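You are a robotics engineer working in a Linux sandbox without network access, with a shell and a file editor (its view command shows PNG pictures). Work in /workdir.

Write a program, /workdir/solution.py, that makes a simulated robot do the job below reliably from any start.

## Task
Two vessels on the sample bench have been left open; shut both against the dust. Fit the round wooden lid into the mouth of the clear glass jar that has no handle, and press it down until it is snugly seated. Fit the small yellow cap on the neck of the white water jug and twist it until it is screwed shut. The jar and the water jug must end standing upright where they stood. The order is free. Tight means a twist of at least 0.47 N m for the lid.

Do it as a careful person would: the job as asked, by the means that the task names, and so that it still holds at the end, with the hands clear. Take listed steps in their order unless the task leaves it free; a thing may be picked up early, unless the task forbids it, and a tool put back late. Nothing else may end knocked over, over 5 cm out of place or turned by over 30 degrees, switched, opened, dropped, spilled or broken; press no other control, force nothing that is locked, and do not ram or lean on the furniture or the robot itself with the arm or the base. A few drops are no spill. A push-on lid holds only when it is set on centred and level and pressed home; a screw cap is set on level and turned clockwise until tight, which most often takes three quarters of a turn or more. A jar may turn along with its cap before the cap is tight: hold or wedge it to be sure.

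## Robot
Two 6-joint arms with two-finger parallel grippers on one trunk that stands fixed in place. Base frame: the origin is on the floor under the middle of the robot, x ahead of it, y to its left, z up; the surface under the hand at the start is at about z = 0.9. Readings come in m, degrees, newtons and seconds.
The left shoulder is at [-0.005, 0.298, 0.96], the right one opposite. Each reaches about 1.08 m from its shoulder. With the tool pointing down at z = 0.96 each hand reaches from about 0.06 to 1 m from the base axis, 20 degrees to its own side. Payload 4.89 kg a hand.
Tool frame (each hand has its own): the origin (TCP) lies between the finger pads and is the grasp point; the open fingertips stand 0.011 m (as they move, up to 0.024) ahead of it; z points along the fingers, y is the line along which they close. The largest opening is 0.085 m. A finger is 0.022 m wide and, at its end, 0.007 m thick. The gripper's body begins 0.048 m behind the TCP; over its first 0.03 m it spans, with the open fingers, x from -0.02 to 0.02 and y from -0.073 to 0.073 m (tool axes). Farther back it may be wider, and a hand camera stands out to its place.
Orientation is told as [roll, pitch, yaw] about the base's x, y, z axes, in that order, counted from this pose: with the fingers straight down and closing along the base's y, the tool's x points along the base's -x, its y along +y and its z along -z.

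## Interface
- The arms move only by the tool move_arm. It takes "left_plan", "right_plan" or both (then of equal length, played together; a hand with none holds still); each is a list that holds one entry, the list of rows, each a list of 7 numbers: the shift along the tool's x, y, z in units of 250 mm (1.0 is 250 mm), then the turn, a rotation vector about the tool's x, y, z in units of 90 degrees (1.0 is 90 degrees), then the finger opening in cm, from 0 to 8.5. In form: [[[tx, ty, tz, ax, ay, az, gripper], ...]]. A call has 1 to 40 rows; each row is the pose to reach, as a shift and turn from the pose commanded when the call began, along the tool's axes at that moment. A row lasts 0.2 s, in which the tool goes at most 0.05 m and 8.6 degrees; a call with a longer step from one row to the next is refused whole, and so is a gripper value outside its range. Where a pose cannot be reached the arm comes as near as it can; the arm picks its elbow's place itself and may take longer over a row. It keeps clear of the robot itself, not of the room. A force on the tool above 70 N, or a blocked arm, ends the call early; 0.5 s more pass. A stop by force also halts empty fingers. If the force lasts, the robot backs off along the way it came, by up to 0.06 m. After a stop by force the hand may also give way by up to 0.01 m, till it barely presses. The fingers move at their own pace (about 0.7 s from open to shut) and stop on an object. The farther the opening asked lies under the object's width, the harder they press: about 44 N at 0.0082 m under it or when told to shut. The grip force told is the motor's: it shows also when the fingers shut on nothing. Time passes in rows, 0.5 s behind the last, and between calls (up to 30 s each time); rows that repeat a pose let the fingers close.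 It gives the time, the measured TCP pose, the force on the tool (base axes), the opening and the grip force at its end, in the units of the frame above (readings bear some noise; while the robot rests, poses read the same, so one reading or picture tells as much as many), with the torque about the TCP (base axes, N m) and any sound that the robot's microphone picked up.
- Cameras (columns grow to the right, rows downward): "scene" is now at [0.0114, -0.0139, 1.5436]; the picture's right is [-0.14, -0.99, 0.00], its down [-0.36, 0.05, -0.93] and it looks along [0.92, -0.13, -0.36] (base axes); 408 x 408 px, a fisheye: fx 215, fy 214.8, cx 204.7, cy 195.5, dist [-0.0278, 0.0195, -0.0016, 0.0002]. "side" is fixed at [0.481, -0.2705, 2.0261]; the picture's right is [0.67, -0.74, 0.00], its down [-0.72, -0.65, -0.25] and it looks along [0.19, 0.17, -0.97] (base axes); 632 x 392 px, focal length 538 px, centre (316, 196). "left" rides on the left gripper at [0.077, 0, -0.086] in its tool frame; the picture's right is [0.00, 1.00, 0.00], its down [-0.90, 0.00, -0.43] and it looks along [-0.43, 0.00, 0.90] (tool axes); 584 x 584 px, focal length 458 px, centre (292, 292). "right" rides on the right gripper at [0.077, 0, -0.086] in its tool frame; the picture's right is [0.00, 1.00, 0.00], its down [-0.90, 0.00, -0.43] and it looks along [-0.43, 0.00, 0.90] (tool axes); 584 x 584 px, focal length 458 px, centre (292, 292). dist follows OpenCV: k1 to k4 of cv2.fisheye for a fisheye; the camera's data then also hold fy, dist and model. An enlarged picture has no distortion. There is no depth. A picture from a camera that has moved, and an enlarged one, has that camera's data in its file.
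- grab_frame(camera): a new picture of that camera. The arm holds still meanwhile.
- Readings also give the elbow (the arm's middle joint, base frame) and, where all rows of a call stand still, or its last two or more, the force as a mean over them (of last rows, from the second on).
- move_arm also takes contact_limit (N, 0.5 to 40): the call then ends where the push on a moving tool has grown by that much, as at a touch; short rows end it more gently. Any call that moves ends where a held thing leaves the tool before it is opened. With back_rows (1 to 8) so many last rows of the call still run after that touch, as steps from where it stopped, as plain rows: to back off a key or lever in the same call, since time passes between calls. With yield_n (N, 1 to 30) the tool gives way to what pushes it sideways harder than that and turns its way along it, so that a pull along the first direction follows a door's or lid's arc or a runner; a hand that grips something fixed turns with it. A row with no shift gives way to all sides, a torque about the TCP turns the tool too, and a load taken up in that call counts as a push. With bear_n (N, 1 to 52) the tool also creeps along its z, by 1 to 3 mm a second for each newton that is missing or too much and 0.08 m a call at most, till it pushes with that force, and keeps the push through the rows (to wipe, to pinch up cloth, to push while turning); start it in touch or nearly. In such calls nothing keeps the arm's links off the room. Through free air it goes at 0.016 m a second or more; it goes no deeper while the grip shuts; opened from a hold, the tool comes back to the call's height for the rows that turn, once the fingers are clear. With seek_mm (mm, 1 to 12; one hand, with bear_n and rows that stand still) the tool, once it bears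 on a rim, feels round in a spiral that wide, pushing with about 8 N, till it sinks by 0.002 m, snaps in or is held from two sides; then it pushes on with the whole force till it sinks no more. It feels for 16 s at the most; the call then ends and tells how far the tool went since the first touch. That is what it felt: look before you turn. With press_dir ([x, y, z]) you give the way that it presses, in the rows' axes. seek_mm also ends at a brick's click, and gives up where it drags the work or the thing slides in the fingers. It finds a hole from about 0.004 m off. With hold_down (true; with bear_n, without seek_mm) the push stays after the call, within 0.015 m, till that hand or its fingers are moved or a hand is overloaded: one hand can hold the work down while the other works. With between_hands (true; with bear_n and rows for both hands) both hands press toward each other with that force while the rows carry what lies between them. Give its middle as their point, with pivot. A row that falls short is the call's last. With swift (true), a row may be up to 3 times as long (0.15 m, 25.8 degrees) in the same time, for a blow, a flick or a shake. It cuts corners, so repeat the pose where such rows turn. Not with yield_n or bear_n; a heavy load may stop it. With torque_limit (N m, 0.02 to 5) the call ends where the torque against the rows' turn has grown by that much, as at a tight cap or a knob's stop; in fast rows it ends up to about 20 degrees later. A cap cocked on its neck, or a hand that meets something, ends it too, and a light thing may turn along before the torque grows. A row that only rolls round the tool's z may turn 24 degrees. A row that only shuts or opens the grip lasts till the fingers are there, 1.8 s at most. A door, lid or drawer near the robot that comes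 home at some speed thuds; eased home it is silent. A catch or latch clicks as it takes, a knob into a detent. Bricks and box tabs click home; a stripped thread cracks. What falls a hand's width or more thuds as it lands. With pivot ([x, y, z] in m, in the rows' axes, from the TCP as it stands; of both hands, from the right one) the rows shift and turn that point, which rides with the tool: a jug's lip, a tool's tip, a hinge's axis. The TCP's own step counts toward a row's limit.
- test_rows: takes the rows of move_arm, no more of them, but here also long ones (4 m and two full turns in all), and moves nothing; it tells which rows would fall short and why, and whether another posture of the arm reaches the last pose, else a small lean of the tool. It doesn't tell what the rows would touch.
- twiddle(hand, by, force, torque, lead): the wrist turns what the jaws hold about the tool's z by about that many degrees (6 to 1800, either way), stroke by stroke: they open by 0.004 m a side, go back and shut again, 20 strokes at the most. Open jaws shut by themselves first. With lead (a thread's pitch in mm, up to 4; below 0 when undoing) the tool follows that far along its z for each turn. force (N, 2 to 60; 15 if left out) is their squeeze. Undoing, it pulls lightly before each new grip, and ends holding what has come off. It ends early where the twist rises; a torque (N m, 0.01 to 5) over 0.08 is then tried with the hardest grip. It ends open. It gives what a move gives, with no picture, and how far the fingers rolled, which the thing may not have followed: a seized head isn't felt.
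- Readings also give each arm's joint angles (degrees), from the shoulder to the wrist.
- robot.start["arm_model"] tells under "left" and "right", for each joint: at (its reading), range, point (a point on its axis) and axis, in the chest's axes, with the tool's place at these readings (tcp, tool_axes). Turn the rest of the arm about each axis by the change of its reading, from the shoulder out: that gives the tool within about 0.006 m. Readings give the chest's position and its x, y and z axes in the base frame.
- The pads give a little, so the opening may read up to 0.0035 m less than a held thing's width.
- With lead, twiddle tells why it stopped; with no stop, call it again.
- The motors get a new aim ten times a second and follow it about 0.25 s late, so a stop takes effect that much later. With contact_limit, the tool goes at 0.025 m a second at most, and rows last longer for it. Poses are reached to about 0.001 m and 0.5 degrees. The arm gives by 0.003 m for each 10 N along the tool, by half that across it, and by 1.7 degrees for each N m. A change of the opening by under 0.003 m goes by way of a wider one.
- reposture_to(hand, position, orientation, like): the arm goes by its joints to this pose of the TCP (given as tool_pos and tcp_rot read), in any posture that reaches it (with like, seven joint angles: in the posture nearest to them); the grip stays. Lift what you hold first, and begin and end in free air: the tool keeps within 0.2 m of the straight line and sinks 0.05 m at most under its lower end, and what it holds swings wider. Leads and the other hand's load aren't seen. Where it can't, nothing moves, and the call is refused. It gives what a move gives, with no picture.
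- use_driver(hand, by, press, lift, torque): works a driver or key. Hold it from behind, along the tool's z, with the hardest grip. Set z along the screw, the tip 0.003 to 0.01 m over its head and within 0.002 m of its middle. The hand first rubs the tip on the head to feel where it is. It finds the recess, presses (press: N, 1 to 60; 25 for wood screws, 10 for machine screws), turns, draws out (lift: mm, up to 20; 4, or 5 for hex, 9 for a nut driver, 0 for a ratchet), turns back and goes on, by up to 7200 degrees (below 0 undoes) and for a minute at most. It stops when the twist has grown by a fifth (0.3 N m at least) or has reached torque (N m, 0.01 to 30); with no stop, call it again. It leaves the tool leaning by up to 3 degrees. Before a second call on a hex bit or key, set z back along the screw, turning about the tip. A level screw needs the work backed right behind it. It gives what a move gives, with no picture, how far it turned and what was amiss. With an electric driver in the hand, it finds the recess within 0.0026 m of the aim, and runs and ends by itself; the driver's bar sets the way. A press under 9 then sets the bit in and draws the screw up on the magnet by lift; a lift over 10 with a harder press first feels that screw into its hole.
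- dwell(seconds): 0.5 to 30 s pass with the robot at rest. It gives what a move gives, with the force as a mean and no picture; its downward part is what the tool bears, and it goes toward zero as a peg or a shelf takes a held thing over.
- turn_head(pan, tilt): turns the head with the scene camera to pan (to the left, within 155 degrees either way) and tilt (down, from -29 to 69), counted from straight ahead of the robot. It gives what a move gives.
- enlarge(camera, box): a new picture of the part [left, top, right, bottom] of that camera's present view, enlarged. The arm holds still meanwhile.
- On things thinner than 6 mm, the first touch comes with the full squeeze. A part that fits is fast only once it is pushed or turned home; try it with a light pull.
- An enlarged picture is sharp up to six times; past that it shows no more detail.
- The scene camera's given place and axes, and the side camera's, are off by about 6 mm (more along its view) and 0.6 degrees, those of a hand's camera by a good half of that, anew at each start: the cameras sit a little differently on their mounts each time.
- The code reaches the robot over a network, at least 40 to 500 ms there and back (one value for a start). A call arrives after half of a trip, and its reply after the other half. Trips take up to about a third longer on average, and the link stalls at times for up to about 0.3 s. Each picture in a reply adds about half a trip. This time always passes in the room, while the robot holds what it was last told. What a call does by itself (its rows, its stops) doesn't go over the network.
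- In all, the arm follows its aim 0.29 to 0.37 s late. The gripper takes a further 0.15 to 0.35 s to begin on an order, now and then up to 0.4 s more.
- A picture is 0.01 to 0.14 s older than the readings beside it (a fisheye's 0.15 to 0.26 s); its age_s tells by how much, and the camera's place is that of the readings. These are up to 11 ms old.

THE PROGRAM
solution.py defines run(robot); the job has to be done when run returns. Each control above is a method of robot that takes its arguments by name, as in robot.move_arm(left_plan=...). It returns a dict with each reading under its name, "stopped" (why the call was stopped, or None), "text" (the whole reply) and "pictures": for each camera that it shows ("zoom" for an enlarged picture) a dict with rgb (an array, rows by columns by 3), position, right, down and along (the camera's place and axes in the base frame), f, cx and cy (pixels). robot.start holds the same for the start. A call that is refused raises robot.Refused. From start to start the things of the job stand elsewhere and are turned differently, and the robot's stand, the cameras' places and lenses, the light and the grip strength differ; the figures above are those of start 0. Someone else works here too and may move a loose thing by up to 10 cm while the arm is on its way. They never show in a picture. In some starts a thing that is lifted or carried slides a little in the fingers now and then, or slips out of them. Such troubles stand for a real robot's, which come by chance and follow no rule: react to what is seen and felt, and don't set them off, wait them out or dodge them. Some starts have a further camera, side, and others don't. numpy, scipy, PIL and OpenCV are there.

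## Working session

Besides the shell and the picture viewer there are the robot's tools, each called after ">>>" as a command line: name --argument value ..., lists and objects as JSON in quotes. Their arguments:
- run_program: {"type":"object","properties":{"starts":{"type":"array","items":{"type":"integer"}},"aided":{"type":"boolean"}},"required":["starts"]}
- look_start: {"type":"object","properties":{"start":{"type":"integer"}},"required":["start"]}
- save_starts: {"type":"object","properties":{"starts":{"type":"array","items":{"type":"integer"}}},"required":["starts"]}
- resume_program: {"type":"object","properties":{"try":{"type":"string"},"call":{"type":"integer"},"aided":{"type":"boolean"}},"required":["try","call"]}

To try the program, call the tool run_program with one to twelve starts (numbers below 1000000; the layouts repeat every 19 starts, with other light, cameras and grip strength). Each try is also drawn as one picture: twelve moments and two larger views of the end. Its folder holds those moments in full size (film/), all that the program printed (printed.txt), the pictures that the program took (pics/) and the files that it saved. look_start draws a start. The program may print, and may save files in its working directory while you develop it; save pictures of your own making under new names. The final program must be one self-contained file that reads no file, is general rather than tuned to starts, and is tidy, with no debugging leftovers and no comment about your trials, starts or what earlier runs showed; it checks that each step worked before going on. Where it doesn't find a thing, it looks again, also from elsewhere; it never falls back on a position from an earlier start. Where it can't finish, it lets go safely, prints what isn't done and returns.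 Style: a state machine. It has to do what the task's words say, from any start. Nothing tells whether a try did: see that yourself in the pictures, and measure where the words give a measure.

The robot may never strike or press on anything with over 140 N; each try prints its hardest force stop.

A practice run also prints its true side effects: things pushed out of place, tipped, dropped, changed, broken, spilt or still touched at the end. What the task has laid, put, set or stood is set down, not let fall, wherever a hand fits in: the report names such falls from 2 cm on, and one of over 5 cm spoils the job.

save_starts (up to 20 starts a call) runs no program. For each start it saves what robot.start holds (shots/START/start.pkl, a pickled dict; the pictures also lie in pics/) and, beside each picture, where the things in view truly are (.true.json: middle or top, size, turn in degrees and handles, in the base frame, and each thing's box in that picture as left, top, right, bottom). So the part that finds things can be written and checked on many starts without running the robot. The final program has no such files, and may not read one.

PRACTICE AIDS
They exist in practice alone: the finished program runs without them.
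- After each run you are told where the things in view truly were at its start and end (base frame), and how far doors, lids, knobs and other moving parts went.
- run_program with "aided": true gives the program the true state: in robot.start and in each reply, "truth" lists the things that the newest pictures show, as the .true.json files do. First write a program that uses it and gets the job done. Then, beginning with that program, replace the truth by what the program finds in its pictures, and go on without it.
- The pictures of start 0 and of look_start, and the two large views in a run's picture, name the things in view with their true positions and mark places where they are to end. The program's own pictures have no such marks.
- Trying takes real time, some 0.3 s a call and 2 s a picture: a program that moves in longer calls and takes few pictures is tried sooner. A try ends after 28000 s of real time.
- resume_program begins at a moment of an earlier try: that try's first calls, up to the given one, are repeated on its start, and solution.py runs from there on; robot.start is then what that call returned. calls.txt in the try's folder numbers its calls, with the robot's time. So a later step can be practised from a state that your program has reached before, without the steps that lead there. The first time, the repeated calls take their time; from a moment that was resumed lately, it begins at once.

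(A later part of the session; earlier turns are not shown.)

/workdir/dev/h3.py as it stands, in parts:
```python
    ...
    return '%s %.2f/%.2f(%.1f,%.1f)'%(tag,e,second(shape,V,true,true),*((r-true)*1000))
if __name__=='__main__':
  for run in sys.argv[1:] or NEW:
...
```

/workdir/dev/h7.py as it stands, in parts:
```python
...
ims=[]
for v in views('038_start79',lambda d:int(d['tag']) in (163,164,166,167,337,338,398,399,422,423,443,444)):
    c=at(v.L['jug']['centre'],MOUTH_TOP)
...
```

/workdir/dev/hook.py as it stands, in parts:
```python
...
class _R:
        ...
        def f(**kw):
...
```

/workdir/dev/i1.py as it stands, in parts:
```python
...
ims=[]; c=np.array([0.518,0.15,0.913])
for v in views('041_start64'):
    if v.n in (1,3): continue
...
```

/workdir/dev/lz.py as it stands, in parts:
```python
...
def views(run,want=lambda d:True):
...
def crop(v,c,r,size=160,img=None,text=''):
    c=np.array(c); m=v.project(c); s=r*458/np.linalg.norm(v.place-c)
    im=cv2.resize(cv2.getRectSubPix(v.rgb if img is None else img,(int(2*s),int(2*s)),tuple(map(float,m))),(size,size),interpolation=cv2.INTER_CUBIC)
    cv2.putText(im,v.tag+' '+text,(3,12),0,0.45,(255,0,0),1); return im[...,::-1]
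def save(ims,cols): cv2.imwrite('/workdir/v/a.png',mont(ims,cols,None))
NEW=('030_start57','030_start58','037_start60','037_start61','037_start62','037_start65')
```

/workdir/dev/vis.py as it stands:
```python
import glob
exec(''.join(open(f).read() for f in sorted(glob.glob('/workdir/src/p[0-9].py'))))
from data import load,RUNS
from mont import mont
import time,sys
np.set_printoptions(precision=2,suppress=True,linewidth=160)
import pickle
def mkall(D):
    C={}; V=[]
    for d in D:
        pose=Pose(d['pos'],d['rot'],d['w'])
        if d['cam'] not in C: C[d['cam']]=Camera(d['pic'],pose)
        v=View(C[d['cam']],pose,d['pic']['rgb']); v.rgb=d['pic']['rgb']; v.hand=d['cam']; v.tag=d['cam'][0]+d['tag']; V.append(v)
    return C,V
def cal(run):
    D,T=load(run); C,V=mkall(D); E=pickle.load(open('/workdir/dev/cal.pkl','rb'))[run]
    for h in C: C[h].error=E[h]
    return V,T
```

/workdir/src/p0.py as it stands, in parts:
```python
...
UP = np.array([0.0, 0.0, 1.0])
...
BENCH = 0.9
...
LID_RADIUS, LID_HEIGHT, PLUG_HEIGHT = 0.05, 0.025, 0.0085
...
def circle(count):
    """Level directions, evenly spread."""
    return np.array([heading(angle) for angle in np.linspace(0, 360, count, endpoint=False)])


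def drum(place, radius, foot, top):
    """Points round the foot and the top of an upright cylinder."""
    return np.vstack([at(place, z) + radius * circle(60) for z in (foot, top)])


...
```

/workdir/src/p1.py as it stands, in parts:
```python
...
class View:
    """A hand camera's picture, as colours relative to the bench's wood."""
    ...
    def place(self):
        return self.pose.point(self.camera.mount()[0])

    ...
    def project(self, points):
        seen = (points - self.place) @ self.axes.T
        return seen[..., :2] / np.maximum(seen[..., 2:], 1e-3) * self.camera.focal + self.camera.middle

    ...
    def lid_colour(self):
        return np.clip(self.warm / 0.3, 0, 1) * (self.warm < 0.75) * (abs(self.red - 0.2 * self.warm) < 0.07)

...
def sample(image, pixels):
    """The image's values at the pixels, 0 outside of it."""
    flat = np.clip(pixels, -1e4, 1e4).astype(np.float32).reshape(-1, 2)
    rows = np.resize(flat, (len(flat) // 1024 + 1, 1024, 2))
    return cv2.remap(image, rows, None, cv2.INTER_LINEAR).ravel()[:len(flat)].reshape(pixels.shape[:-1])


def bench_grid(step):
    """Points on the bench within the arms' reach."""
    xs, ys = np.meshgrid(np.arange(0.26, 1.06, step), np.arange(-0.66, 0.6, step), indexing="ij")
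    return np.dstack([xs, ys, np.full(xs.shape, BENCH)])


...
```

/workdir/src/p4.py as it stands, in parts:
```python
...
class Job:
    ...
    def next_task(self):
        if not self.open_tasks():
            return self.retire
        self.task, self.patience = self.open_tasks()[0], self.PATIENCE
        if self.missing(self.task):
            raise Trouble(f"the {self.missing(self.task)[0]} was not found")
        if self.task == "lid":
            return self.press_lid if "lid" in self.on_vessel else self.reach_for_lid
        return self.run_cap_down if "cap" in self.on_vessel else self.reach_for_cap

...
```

```bash
cd /workdir/dev; cat > solid.py <<'E'
class Solid:
    """A round thing that may lie any way up: its rims (radius, and height over its middle) and its colour."""

    WAYS = circle(24)[:, :2]

    def __init__(self, rims, colour):
        self.points = np.vstack([radius * circle(20) + z * UP for radius, z in rims])
        self.colour, self.size = colour, rims[-1][0]

    def maps(self, views, margin):
        """Each view with its colour, blurred by about a margin on the bench, and that margin in pixels."""
        for view in views:
            pixels = margin * view.camera.focal / (view.place[2] - BENCH)
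            yield view, cv2.GaussianBlur(self.colour(view).astype(np.float32), (0, 0), 0.7 * pixels), pixels

    def evidence(self, maps, middles, turns):
        """For each middle and turn, how plainly the views show the silhouette (1 at best)."""
        points = middles[:, None] + self.points @ turns.as_matrix().transpose(0, 2, 1)
        total, weight = np.zeros(len(middles)), np.zeros(len(middles))
        for view, colour, margin in maps:
            pixels = view.project(points)
            edge = np.take_along_axis(pixels, (pixels @ self.WAYS.T).argmax(axis=1)[..., None], axis=1)
            inner, outer = edge - margin * self.WAYS, edge + margin * self.WAYS
            counts = sample(view.open, inner) * sample(view.open, outer) > 0.9
            total += ((sample(colour, inner) - sample(colour, outer)) * counts).mean(axis=1)
            weight += counts.mean(axis=1)
        return total / np.maximum(weight + 0.1 * len(maps), 0.8) / 0.7

    def blobs(self, views):
        """The middles of the few places that most views show in this colour."""
        cells = bench_grid(0.012)[:, :, None] + np.arange(0.012, 0.23, 0.018)[:, None] * UP
        total, weight = np.zeros(cells.shape[:3]), np.zeros(cells.shape[:3])
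        for view, colour, _ in self.maps(views, 0.5 * self.size):
            pixels = view.project(cells)
            total += sample(colour * view.open, pixels)
            weight += sample(view.open, pixels)
        share = total / (weight + 1.5)
        tops = share == ndimage.maximum_filter(share, 9)
        return cells[tops][np.argsort(-share[tops])[:3]]

    def fit(self, views, guess):
        """Draws ever narrower swarms of poses round the best ones; gives the evidence, the middle and the axis."""
        random, fits = np.random.default_rng(0), []
        stages = [list(self.maps(views, margin)) for margin in (0.008, 0.004, 0.002)]
        for start in (Rotation.identity(), Rotation.from_rotvec((np.pi, 0, 0))):
            best = random.normal(size=(400, 5)) * (0.012, 0.012, 0.012, 0.7, 0.7) + (*guess, 0, 0)
            for maps in [maps for maps in stages for _ in range(5)]:
                swarm = random.multivariate_normal(best.mean(axis=0), 1.5 * np.cov(best.T), 250)
                turns = Rotation.from_rotvec(swarm[:, [3, 4, 0]] * (1, 1, 0)) * start
                evidence = self.evidence(maps, swarm[:, :3], turns)
                best = swarm[np.argsort(-evidence)[:25]]
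            top = evidence.argmax()
            fits.append((evidence[top], swarm[top, :3], turns[top].apply(UP)))
        self.fits=fits
        return max(fits, key=lambda fit: fit[0])

    def search(self, views):
        return max((self.fit(views, guess) for guess in self.blobs(views)), key=lambda fit: fit[0])

LID = Solid(((0.046, -LID_HEIGHT / 2), (LID_RADIUS, PLUG_HEIGHT - LID_HEIGHT / 2), (LID_RADIUS, LID_HEIGHT / 2)), View.lid_colour)
CAP = Solid(((0.023, -0.011), (0.023, 0.01)), View.yellow)
E
cat > l2.py <<'E'
from lz import *
exec(open('solid.py').read())
def rep(tag,V,T,S=LID):
    t=time.time(); B=S.blobs(V); F=[]
    for b in B: S.fit(V,b); F.append(S.fits)
    k=int(np.argmax([max(f[0][0],f[1][0]) for f in F])); e,c,n=max(F[k],key=lambda f:f[0]); o=min(F[k],key=lambda f:f[0])
    print(tag,'k',k,'ev %.2f other %.2f next %.2f'%(e,o[0],max(max(f[0][0],f[1][0]) for i,f in enumerate(F) if i!=k)),'err',(c-T['centre'])*1000,'tilt %.1f true %.1f dir %.0f'%(np.degrees(np.arccos(n[2])),T['tilt'],np.degrees(np.arctan2(n[1],n[0]))),'%.1fs'%(time.time()-t))
if __name__=='__main__':
  for run,a,b in (('037_start61',220,227),('037_start61',90,99),('037_start61',155,164),('037_start61',253,262),('038_start69',32,42),('038_start69',165,174),('038_start69',676,686),('041_start64',0,5),('041_start64',6,7)):
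    V=list(views(run,lambda d:a<=int(d['tag'])<=b)); T=V[-1].L.get('lid',dict(centre=(0.518,0.15,0.9125),tilt=180)); rep(run[-2:]+' %d n%d'%(a,len(V)),V,T)
  for run in RUNS[:19:2]:
    V,T=cal(run); rep(run[-3:],V[:8],T['lid'])
E
python3 l2.py
```

```text
61 220 n6 k 0 ev 0.63 other 0.52 next 0.22 err [-0.38  0.1   0.18] tilt 16.6 true 14.0 dir 53 0.9s
61 90 n6 k 0 ev 0.57 other 0.44 next 0.20 err [-0.96  0.4  -0.39] tilt 34.8 true 27.0 dir 60 0.9s
61 155 n6 k 0 ev 0.64 other 0.58 next 0.23 err [0.71 2.71 4.29] tilt 148.4 true 26.0 dir -117 0.9s
61 253 n6 k 0 ev 0.53 other 0.42 next 0.21 err [0.27 0.63 0.74] tilt 43.2 true 35.0 dir 61 0.9s
69 32 n7 k 0 ev 0.65 other 0.65 next 0.21 err [ 0.87 -3.74  4.29] tilt 159.8 true 14.0 dir 105 1.0s
69 165 n6 k 0 ev 0.51 other 0.45 next 0.19 err [ 0.46 -2.58  6.48] tilt 158.0 true 12.0 dir 111 0.9s
69 676 n7 k 0 ev 0.71 other 0.59 next 0.21 err [ 0.3  -3.83  4.16] tilt 163.5 true 11.0 dir 92 1.0s
64 0 n6 k 0 ev 0.78 other 0.74 next 0.16 err [ 0.9   0.23 -1.03] tilt 178.2 true 180.0 dir -135 0.8s
64 6 n2 k 0 ev 0.88 other 0.88 next 0.69 err [ 0.49  0.84 -8.92] tilt 2.8 true 180.0 dir 11 0.4s
t38 k 0 ev 0.75 other 0.73 next 0.16 err [1.08 0.4  4.64] tilt 174.5 true 0.0 dir -134 1.2s
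t40 k 0 ev 0.79 other 0.79 next 0.73 err [ 0.09  0.3  -0.27] tilt 0.5 true 0.0 dir 53 1.2s
t42 k 0 ev 0.73 other 0.73 next 0.20 err [0.9  1.06 6.5 ] tilt 175.3 true 0.0 dir -156 1.2s
t44 k 0 ev 0.73 other 0.73 next 0.15 err [ 0.47  0.04 -0.59] tilt 2.1 true 0.0 dir 41 1.2s
t46 k 0 ev 0.75 other 0.75 next 0.69 err [ 0.55  0.28 -1.3 ] tilt 4.2 true 0.0 dir 77 1.2s
t48 k 0 ev 0.72 other 0.72 next 0.17 err [1.14 0.26 6.32] tilt 175.1 true 0.0 dir 179 1.2s
t50 k 0 ev 0.73 other 0.68 next 0.21 err [0.92 0.06 6.69] tilt 175.5 true 0.0 dir 176 1.2s
t52 k 0 ev 0.76 other 0.75 next 0.72 err [ 0.46  0.31 -0.52] tilt 3.3 true 0.0 dir 4 1.2s
t54 k 0 ev 0.75 other 0.74 next 0.46 err [-0.05  0.19 -0.94] tilt 2.8 true 0.0 dir 34 1.3s
t56 k 0 ev 0.75 other 0.73 next 0.20 err [ 0.93 -0.35  7.  ] tilt 174.6 true 0.0 dir 150 1.3s
```

```bash
cd /workdir/dev; sed -i 's/for start in (Rotation.identity(), Rotation.from_rotvec((np.pi, 0, 0))):/for start in (Rotation.identity(),):/' solid.py; cat > l3.py <<'E'
from lz import *
exec(open('solid.py').read())
ims=[]
for run,a,b in (('037_start61',90,99),('038_start69',165,174)):
    V=list(views(run,lambda d:a<=int(d['tag'])<=b)); T=V[-1].L['lid']; e,c,n=LID.search(V); print(T,e,c,n)
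    R=Rotation.align_vectors([n],[UP])[0]; P=c+R.apply(LID.points); r1=[];r2=[]
    for v in V:
        im=v.rgb.copy(); cv2.polylines(im,[cv2.convexHull((v.project(P)*8).astype(np.int32))],True,(0,0,255),1,shift=3)
        r1.append(crop(v,T['centre'],0.08,220,im)); r2.append(crop(v,T['centre'],0.08,220,np.dstack([np.uint8(255*v.lid_colour())]*3)))
    ims+=r1+r2
save(ims,6)
E
python3 l3.py
```

```text
{'name': 'lid', 'centre': [0.627, 0.169, 1.075], 'size': [0.1, 0.1, 0.025], 'yaw': 83.0, 'tilt': 27, 'foot_top_z': [1.038, 1.112]} 0.5709834833570262 [0.63 0.17 1.07] [0.28 0.5  0.82]
{'name': 'lid', 'centre': [0.489, 0.0, 1.073], 'size': [0.1, 0.1, 0.025], 'yaw': 63.0, 'tilt': 12, 'foot_top_z': [1.048, 1.098]} 0.5143917722895064 [ 0.49 -0.    1.08] [-0.14  0.35 -0.93]
```

View /workdir/v/a.png

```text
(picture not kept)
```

```bash
cd /workdir/dev; python3 - <<'E'
s=open('solid.py').read()
a=s.index('    def fit(self'); b=s.index('    def search')
s=s[:a]+'''    def fit(self, views, guess):
        """Draws ever narrower swarms of poses round the best ones; gives the evidence, the middle and the axis."""
        random = np.random.default_rng(0)
        best = random.normal(size=(400, 5)) * (0.012, 0.012, 0.012, 0.5, 0.5) + (*guess, 0, 0)
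        for margin in (0.008, 0.004, 0.002):
            maps = list(self.maps(views, margin))
            for _ in range(7):
                swarm = random.multivariate_normal(best.mean(axis=0), 2 * np.cov(best.T), 300)
                turns = Rotation.from_rotvec(swarm[:, [3, 4, 0]] * (1, 1, 0))
                evidence = self.evidence(maps, swarm[:, :3], turns)
                best = swarm[np.argsort(-evidence)[:30]]
        axis = turns[evidence.argmax()].apply(UP)
        return evidence.max(), swarm[evidence.argmax(), :3], axis * np.copysign(1, axis[2])

'''+s[b:s.index('LID = Solid')]+'''LID = Solid(((0.0495, -0.008), (0.0495, 0.008)), View.lid_colour)
CAP = Solid(((0.023, -0.0105), (0.023, 0.0105)), View.yellow)
'''
open('solid.py','w').write(s)
E
cat > l2.py <<'E'
from lz import *
exec(open('solid.py').read())
def rep(tag,V,T,S=LID):
    t=time.time(); B=S.blobs(V); F=[S.fit(V,b) for b in B]
    k=int(np.argmax([f[0] for f in F])); e,c,n=F[k]
    print(tag,'k',k,'ev',np.array([f[0] for f in F]),'err',(c-T['centre'])*1000,'tilt %.1f true %.1f dir %.0f'%(np.degrees(np.arccos(n[2])),T['tilt'],np.degrees(np.arctan2(n[1],n[0]))),'%.1fs'%(time.time()-t))
if __name__=='__main__':
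  for run,a,b in (('037_start61',220,227),('037_start61',90,99),('037_start61',155,164),('037_start61',253,262),('038_start69',32,42),('038_start69',165,174),('038_start69',676,686),('041_start64',0,5),('041_start64',6,7)):
    V=list(views(run,lambda d:a<=int(d['tag'])<=b)); T=V[-1].L.get('lid',dict(centre=(0.518,0.15,0.9125),tilt=180)); rep(run[-2:]+' %d n%d'%(a,len(V)),V,T)
  for run in RUNS[:19]:
    V,T=cal(run); rep(run[-3:],V[:8],T['lid'])
E
python3 l2.py
```

```text
61 220 n6 k 0 ev [0.71 0.38 0.2 ] err [-0.32  0.91  3.9 ] tilt 15.0 true 14.0 dir 63 0.7s
61 90 n6 k 0 ev [0.42 0.4  0.4 ] err [-1.5   0.63  1.89] tilt 54.4 true 27.0 dir 40 0.7s
61 155 n6 k 0 ev [0.7  0.23 0.34] err [-0.52  1.83  3.06] tilt 27.5 true 26.0 dir 69 0.6s
61 253 n6 k 0 ev [0.7  0.27 0.21] err [1.25 2.53 3.08] tilt 36.4 true 35.0 dir 69 0.6s
69 32 n7 k 0 ev [0.6  0.22 0.26] err [-0.57 -2.54  4.75] tilt 15.2 true 14.0 dir -72 0.7s
69 165 n6 k 0 ev [0.52 0.19 0.17] err [-0.31 -1.44  4.12] tilt 11.1 true 12.0 dir -68 0.6s
69 676 n7 k 0 ev [0.65 0.23 0.14] err [ 0.15 -2.52  3.97] tilt 9.9 true 11.0 dir -103 0.7s
64 0 n6 k 0 ev [0.76 0.2  0.15] err [ 0.52  0.34 -3.72] tilt 1.1 true 180.0 dir -50 0.6s
64 6 n2 k 0 ev [0.86 0.83 0.83] err [ 0.87  0.39 -4.33] tilt 0.1 true 180.0 dir -124 0.2s
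t38 k 0 ev [0.74 0.18 0.19] err [ 0.18 -0.56  3.74] tilt 3.9 true 0.0 dir 43 0.8s
t39 k 0 ev [0.72 0.16 0.33] err [0.74 0.16 3.1 ] tilt 3.2 true 0.0 dir -51 0.8s
t40 k 0 ev [0.8  0.76 0.2 ] err [-0.06  0.1   2.72] tilt 0.7 true 0.0 dir -97 0.8s
t41 k 0 ev [0.76 0.73 0.16] err [0.44 0.42 3.73] tilt 0.9 true 0.0 dir 75 0.8s
t42 k 0 ev [0.71 0.21 0.2 ] err [0.02 0.32 4.21] tilt 2.3 true 0.0 dir -87 0.8s
t43 k 1 ev [0.68 0.71 0.17] err [ 0.2  -0.69  2.69] tilt 0.1 true 0.0 dir 58 0.9s
t44 k 0 ev [0.72 0.16 0.13] err [ 0.4  -0.17  3.34] tilt 0.7 true 0.0 dir -16 0.8s
t45 k 0 ev [0.65 0.18 0.18] err [-0.56 -0.37  6.94] tilt 5.2 true 0.0 dir -152 0.8s
t46 k 0 ev [0.75 0.74 0.18] err [0.66 0.14 2.8 ] tilt 2.2 true 0.0 dir -42 0.8s
t47 k 0 ev [0.74 0.71 0.16] err [-0.25 -0.34  3.85] tilt 2.7 true 0.0 dir -58 1.0s
t48 k 0 ev [0.71 0.18 0.14] err [0.49 0.08 3.66] tilt 3.2 true 0.0 dir -42 0.9s
t49 k 2 ev [0.66 0.31 0.66] err [0.59 1.15 1.99] tilt 2.8 true 0.0 dir -137 0.9s
t50 k 0 ev [0.67 0.21 0.21] err [-0.43 -0.88  4.8 ] tilt 1.4 true 0.0 dir -52 0.9s
t51 k 0 ev [0.68 0.66 0.21] err [0.32 0.63 1.87] tilt 1.7 true 0.0 dir 21 0.9s
t52 k 1 ev [0.72 0.74 0.13] err [ 0.31 -0.17  4.32] tilt 3.9 true 0.0 dir -56 0.9s
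t53 k 0 ev [0.71 0.67 0.22] err [-0.37 -0.02  4.47] tilt 0.0 true 0.0 dir 16 0.9s
t54 k 0 ev [0.71 0.69 0.15] err [-0.88  0.12  4.65] tilt 0.8 true 0.0 dir -168 0.9s
t55 k 0 ev [0.73 0.17 0.18] err [-0.4   0.42  4.48] tilt 10.8 true 0.0 dir -148 0.9s
t56 k 0 ev [0.73 0.13 0.19] err [ 0.19 -0.32  4.38] tilt 4.4 true 0.0 dir -46 0.8s
```

```bash
cd /workdir/dev; cat > solid.py <<'E'
class Drum:
    """A round thing that may lie any way up: its radius, its height and its colour."""

    WAYS = circle(24)[:, :2]

    def __init__(self, radius, height, colour):
        self.radius, self.colour = radius, colour
        self.rims = drum((0, 0), radius, -height / 2, height / 2)[::2]

    def maps(self, views, margin):
        """Each view, its colour blurred by about this margin on the bench, and the margin in pixels."""
        spans = [margin * view.camera.focal / (view.place[2] - BENCH) for view in views]
        return [(view, cv2.GaussianBlur(self.colour(view).astype(np.float32), (0, 0), 0.7 * span), span)
                for view, span in zip(views, spans)]

    def blobs(self, views):
        """The middles of the few places that the most views show in this colour."""
        cells = bench_grid(0.012)[:, :, None] + np.arange(0.012, 0.23, 0.018)[:, None] * UP
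        total, weight = np.zeros(cells.shape[:3]), np.full(cells.shape[:3], 1.5)
        for view, colour, _ in self.maps(views, self.radius / 2):
            pixels = view.project(cells)
            total += sample(colour * view.open, pixels)
            weight += sample(view.open, pixels)
        share = total / weight
        tops = share == ndimage.maximum_filter(share, 9)
        return cells[tops][np.argsort(-share[tops])[:3]]

    def evidence(self, maps, middles, turns):
        """For each middle and turn, how plainly the views show the silhouette (1 at best)."""
        points = middles[:, None] + self.rims @ turns.as_matrix().transpose(0, 2, 1)
        total, weight = np.zeros(len(middles)), np.zeros(len(middles))
        for view, colour, span in maps:
            pixels = view.project(points)
            edge = np.take_along_axis(pixels, (pixels @ self.WAYS.T).argmax(axis=1)[..., None], axis=1)
            inner, outer = edge - span * self.WAYS, edge + span * self.WAYS
            counts = sample(view.open, inner) * sample(view.open, outer) > 0.9
            total += ((sample(colour, inner) - sample(colour, outer)) * counts).mean(axis=1) / 0.7
            weight += counts.mean(axis=1)
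        return total / np.maximum(weight + 0.1 * len(maps), 0.8)

    def fit(self, stages, middle, tilt):
        """Draws swarms of poses, each round the best ones of the last; gives the evidence, the middle and the axis."""
        random = np.random.default_rng(0)
        spread = np.array([0.01, 0.01, 0.01, 0.35, 0.35])
        best = np.array([[*middle, *tilt]])
        for maps, scale in zip(stages, (1, 0.3, 0.1)):
            for step in range(8):
                wider = random.normal(size=(200, 5)) * spread * scale * 0.6**step
                swarm = np.vstack([best, best[random.integers(len(best), size=200)] + wider])
                turns = Rotation.from_rotvec(np.pad(swarm[:, 3:], ((0, 0), (0, 1))))
                evidence = self.evidence(maps, swarm[:, :3], turns)
                best = swarm[np.argsort(-evidence)[:12]]
        axis = turns[evidence.argmax()].apply(UP)
        return evidence.max(), best[0, :3], axis * np.copysign(1, axis[2])

    def search(self, views):
        stages = [self.maps(views, margin) for margin in (0.008, 0.004, 0.002)]
        self.fits=[self.fit(stages, middle, tilt) for middle in self.blobs(views) for tilt in ((0, 0), (1.3, 0), (0, 1.3))]
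        return max(self.fits, key=lambda fit: fit[0])

LID = Drum(0.0495, 0.016, View.lid_colour)
CAP = Drum(0.023, 0.021, View.yellow)
E
cat > l2.py <<'E'
from lz import *
exec(open('solid.py').read())
def rep(tag,V,T,S=LID):
    t=time.time(); e,c,n=S.search(V)
    print(tag,'ev',np.array([f[0] for f in S.fits]),'err',(c-T['centre'])*1000,'tilt %.1f true %.0f dir %.0f'%(np.degrees(np.arccos(n[2])),T['tilt'],np.degrees(np.arctan2(n[1],n[0]))),'%.1fs'%(time.time()-t))
if __name__=='__main__':
  for run,a,b in (('037_start61',220,227),('037_start61',90,99),('037_start61',155,164),('037_start61',253,262),('038_start69',32,42),('038_start69',165,174),('038_start69',676,686),('041_start64',0,5),('041_start64',6,7)):
    V=list(views(run,lambda d:a<=int(d['tag'])<=b)); T=V[-1].L.get('lid',dict(centre=(0.518,0.15,0.9125),tilt=180)); rep(run[-2:]+' %d n%d'%(a,len(V)),V,T)
  for run in RUNS[:19]:
    V,T=cal(run); rep(run[-3:],V[:8],T['lid'])
  for run in NEW+('038_start63','038_start64','038_start66','038_start67','038_start68','038_start69','038_start70','038_start79'):
    V=list(views(run,lambda d:d['state']=='reach_for_lid'))[:2]; rep('close'+run[-2:],V,V[-1].L['lid'])
E
python3 l2.py
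```

```text
61 220 n6 ev [0.7  0.7  0.7  0.18 0.19 0.13 0.14 0.22 0.13] err [-0.25  0.99  3.78] tilt 14.6 true 14 dir 63 1.3s
61 90 n6 ev [0.69 0.51 0.69 0.29 0.27 0.29 0.16 0.19 0.12] err [-0.5   2.08  3.32] tilt 28.7 true 27 dir 70 1.3s
61 155 n6 ev [0.69 0.69 0.69 0.23 0.24 0.21 0.28 0.28 0.27] err [-0.4   1.84  3.35] tilt 26.6 true 26 dir 70 1.3s
61 253 n6 ev [0.69 0.69 0.69 0.23 0.27 0.24 0.18 0.21 0.16] err [1.28 2.47 3.29] tilt 36.0 true 35 dir 69 1.2s
69 32 n7 ev [0.73 0.46 0.73 0.1  0.1  0.09 0.26 0.26 0.24] err [ 0.43 -2.35  3.  ] tilt 15.5 true 14 dir -87 1.5s
69 165 n6 ev [0.74 0.44 0.74 0.19 0.22 0.17 0.14 0.14 0.13] err [ 0.49 -1.51  3.82] tilt 13.0 true 12 dir -99 1.4s
69 676 n7 ev [0.76 0.76 0.76 0.17 0.25 0.18 0.22 0.27 0.25] err [-0.07 -2.44  2.91] tilt 11.7 true 11 dir -101 1.5s
64 0 n6 ev [0.76 0.76 0.76 0.17 0.18 0.13 0.15 0.14 0.14] err [ 0.45  0.08 -3.54] tilt 2.6 true 180 dir -85 1.4s
64 6 n2 ev [0.87 0.69 0.87 0.17 0.59 0.3  0.39 0.45 0.43] err [ 0.35  0.9  -4.07] tilt 2.6 true 180 dir 78 0.5s
t38 ev [0.77 0.77 0.77 0.17 0.12 0.17 0.17 0.17 0.14] err [-0.01 -0.1   3.33] tilt 0.9 true 0 dir 45 1.8s
t39 ev [0.73 0.73 0.73 0.2  0.22 0.15 0.17 0.17 0.17] err [0.67 0.31 2.97] tilt 2.3 true 0 dir -46 1.8s
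t40 ev [0.81 0.81 0.81 0.13 0.15 0.13 0.18 0.21 0.15] err [-0.14  0.08  2.9 ] tilt 0.7 true 0 dir -154 1.9s
t41 ev [0.76 0.76 0.76 0.19 0.15 0.17 0.14 0.15 0.15] err [0.39 0.36 3.84] tilt 0.8 true 0 dir 10 1.7s
t42 ev [0.71 0.71 0.71 0.23 0.24 0.2  0.13 0.14 0.11] err [0.06 0.19 4.46] tilt 4.0 true 0 dir -46 1.7s
t43 ev [0.72 0.72 0.72 0.18 0.13 0.14 0.16 0.15 0.16] err [-0.07 -0.37  3.41] tilt 1.8 true 0 dir -61 1.8s
t44 ev [0.71 0.71 0.71 0.17 0.17 0.17 0.16 0.13 0.17] err [ 0.52 -0.31  3.33] tilt 1.7 true 0 dir -38 1.7s
t45 ev [0.71 0.71 0.71 0.2  0.2  0.19 0.13 0.12 0.12] err [-0.11  0.31  4.56] tilt 3.3 true 0 dir -70 1.8s
t46 ev [0.74 0.74 0.74 0.29 0.26 0.28 0.26 0.25 0.26] err [0.68 0.17 2.84] tilt 2.6 true 0 dir -34 1.8s
t47 ev [0.74 0.74 0.74 0.14 0.14 0.13 0.17 0.17 0.17] err [-0.07 -0.26  3.22] tilt 1.7 true 0 dir -97 1.8s
t48 ev [0.71 0.71 0.71 0.18 0.18 0.17 0.18 0.18 0.12] err [0.4  0.03 3.72] tilt 2.0 true 0 dir -59 1.8s
t49 ev [0.68 0.68 0.69 0.16 0.13 0.13 0.19 0.17 0.13] err [0.79 0.43 3.36] tilt 0.1 true 0 dir -170 1.8s
t50 ev [0.7  0.7  0.7  0.18 0.23 0.16 0.16 0.14 0.15] err [ 0.06 -0.15  4.45] tilt 3.1 true 0 dir -31 1.7s
t51 ev [0.71 0.71 0.71 0.17 0.18 0.27 0.16 0.16 0.13] err [-0.    0.07  3.31] tilt 0.8 true 0 dir -101 1.8s
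t52 ev [0.75 0.75 0.75 0.21 0.11 0.21 0.18 0.18 0.18] err [ 0.57 -0.04  3.3 ] tilt 2.1 true 0 dir -66 1.9s
t53 ev [0.74 0.74 0.74 0.24 0.18 0.23 0.24 0.26 0.17] err [0.42 0.11 2.66] tilt 0.4 true 0 dir -163 1.8s
t54 ev [0.73 0.73 0.73 0.17 0.1  0.1  0.16 0.17 0.16] err [-0.17 -0.06  3.51] tilt 1.7 true 0 dir -51 1.8s
t55 ev [0.75 0.75 0.75 0.2  0.2  0.19 0.2  0.16 0.2 ] err [-0.09  0.42  4.46] tilt 1.7 true 0 dir 165 1.7s
t56 ev [0.73 0.73 0.73 0.2  0.22 0.23 0.23 0.19 0.16] err [ 0.13 -0.41  4.2 ] tilt 5.1 true 0 dir -52 1.8s
close57 ev [0.73 0.73 0.73 0.5  0.13 0.4  0.25 0.45 0.41] err [0.67 0.04 2.95] tilt 1.5 true 0 dir 11 0.6s
close58 ev [0.75 0.75 0.75 0.48 0.19 0.49 0.31 0.37 0.43] err [0.08 0.21 3.31] tilt 1.8 true 0 dir 110 0.6sTraceback (most recent call last):
  File "/workdir/dev/l2.py", line 12, in <module>
    V=list(views(run,lambda d:d['state']=='reach_for_lid'))[:2]; rep('close'+run[-2:],V,V[-1].L['lid'])
                                                                                        ~^^^^
IndexError: list index out of range
```

```bash
cd /workdir/dev; cat > l4.py <<'E'
from l2 import *
for run in NEW[2:]+('038_start63','038_start64','038_start66','038_start67','038_start68','038_start69','038_start70','038_start79'):
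    V=list(views(run,lambda d:d['state']=='reach_for_lid'))[:2]
    if V: e,c,n=LID.search(V); print(run[-2:],'%.2f'%e,(c-V[-1].L['lid']['centre'])*1000,'%.1f'%np.degrees(np.arccos(n[2])))
E
python3 l4.py
```

```text
61 0.83 [0.27 0.4  4.51] 2.3
62 0.75 [0.52 0.67 3.17] 1.3
65 0.74 [ 0.1  -0.16  3.84] 0.7
63 0.86 [ 0.64 -0.25  3.85] 1.6
64 0.81 [-0.63  1.04  4.11] 1.2
66 0.73 [ 0.6 -0.   4.2] 1.3
67 0.74 [-0.5   0.55  3.69] 0.4
68 0.74 [-0.22  0.62  3.32] 1.7
69 0.83 [-0.61 -0.52  2.92] 0.3
70 0.69 [ 0.24 -0.01  3.14] 1.6
79 0.69 [-0.3  -0.68  4.05] 2.1
```

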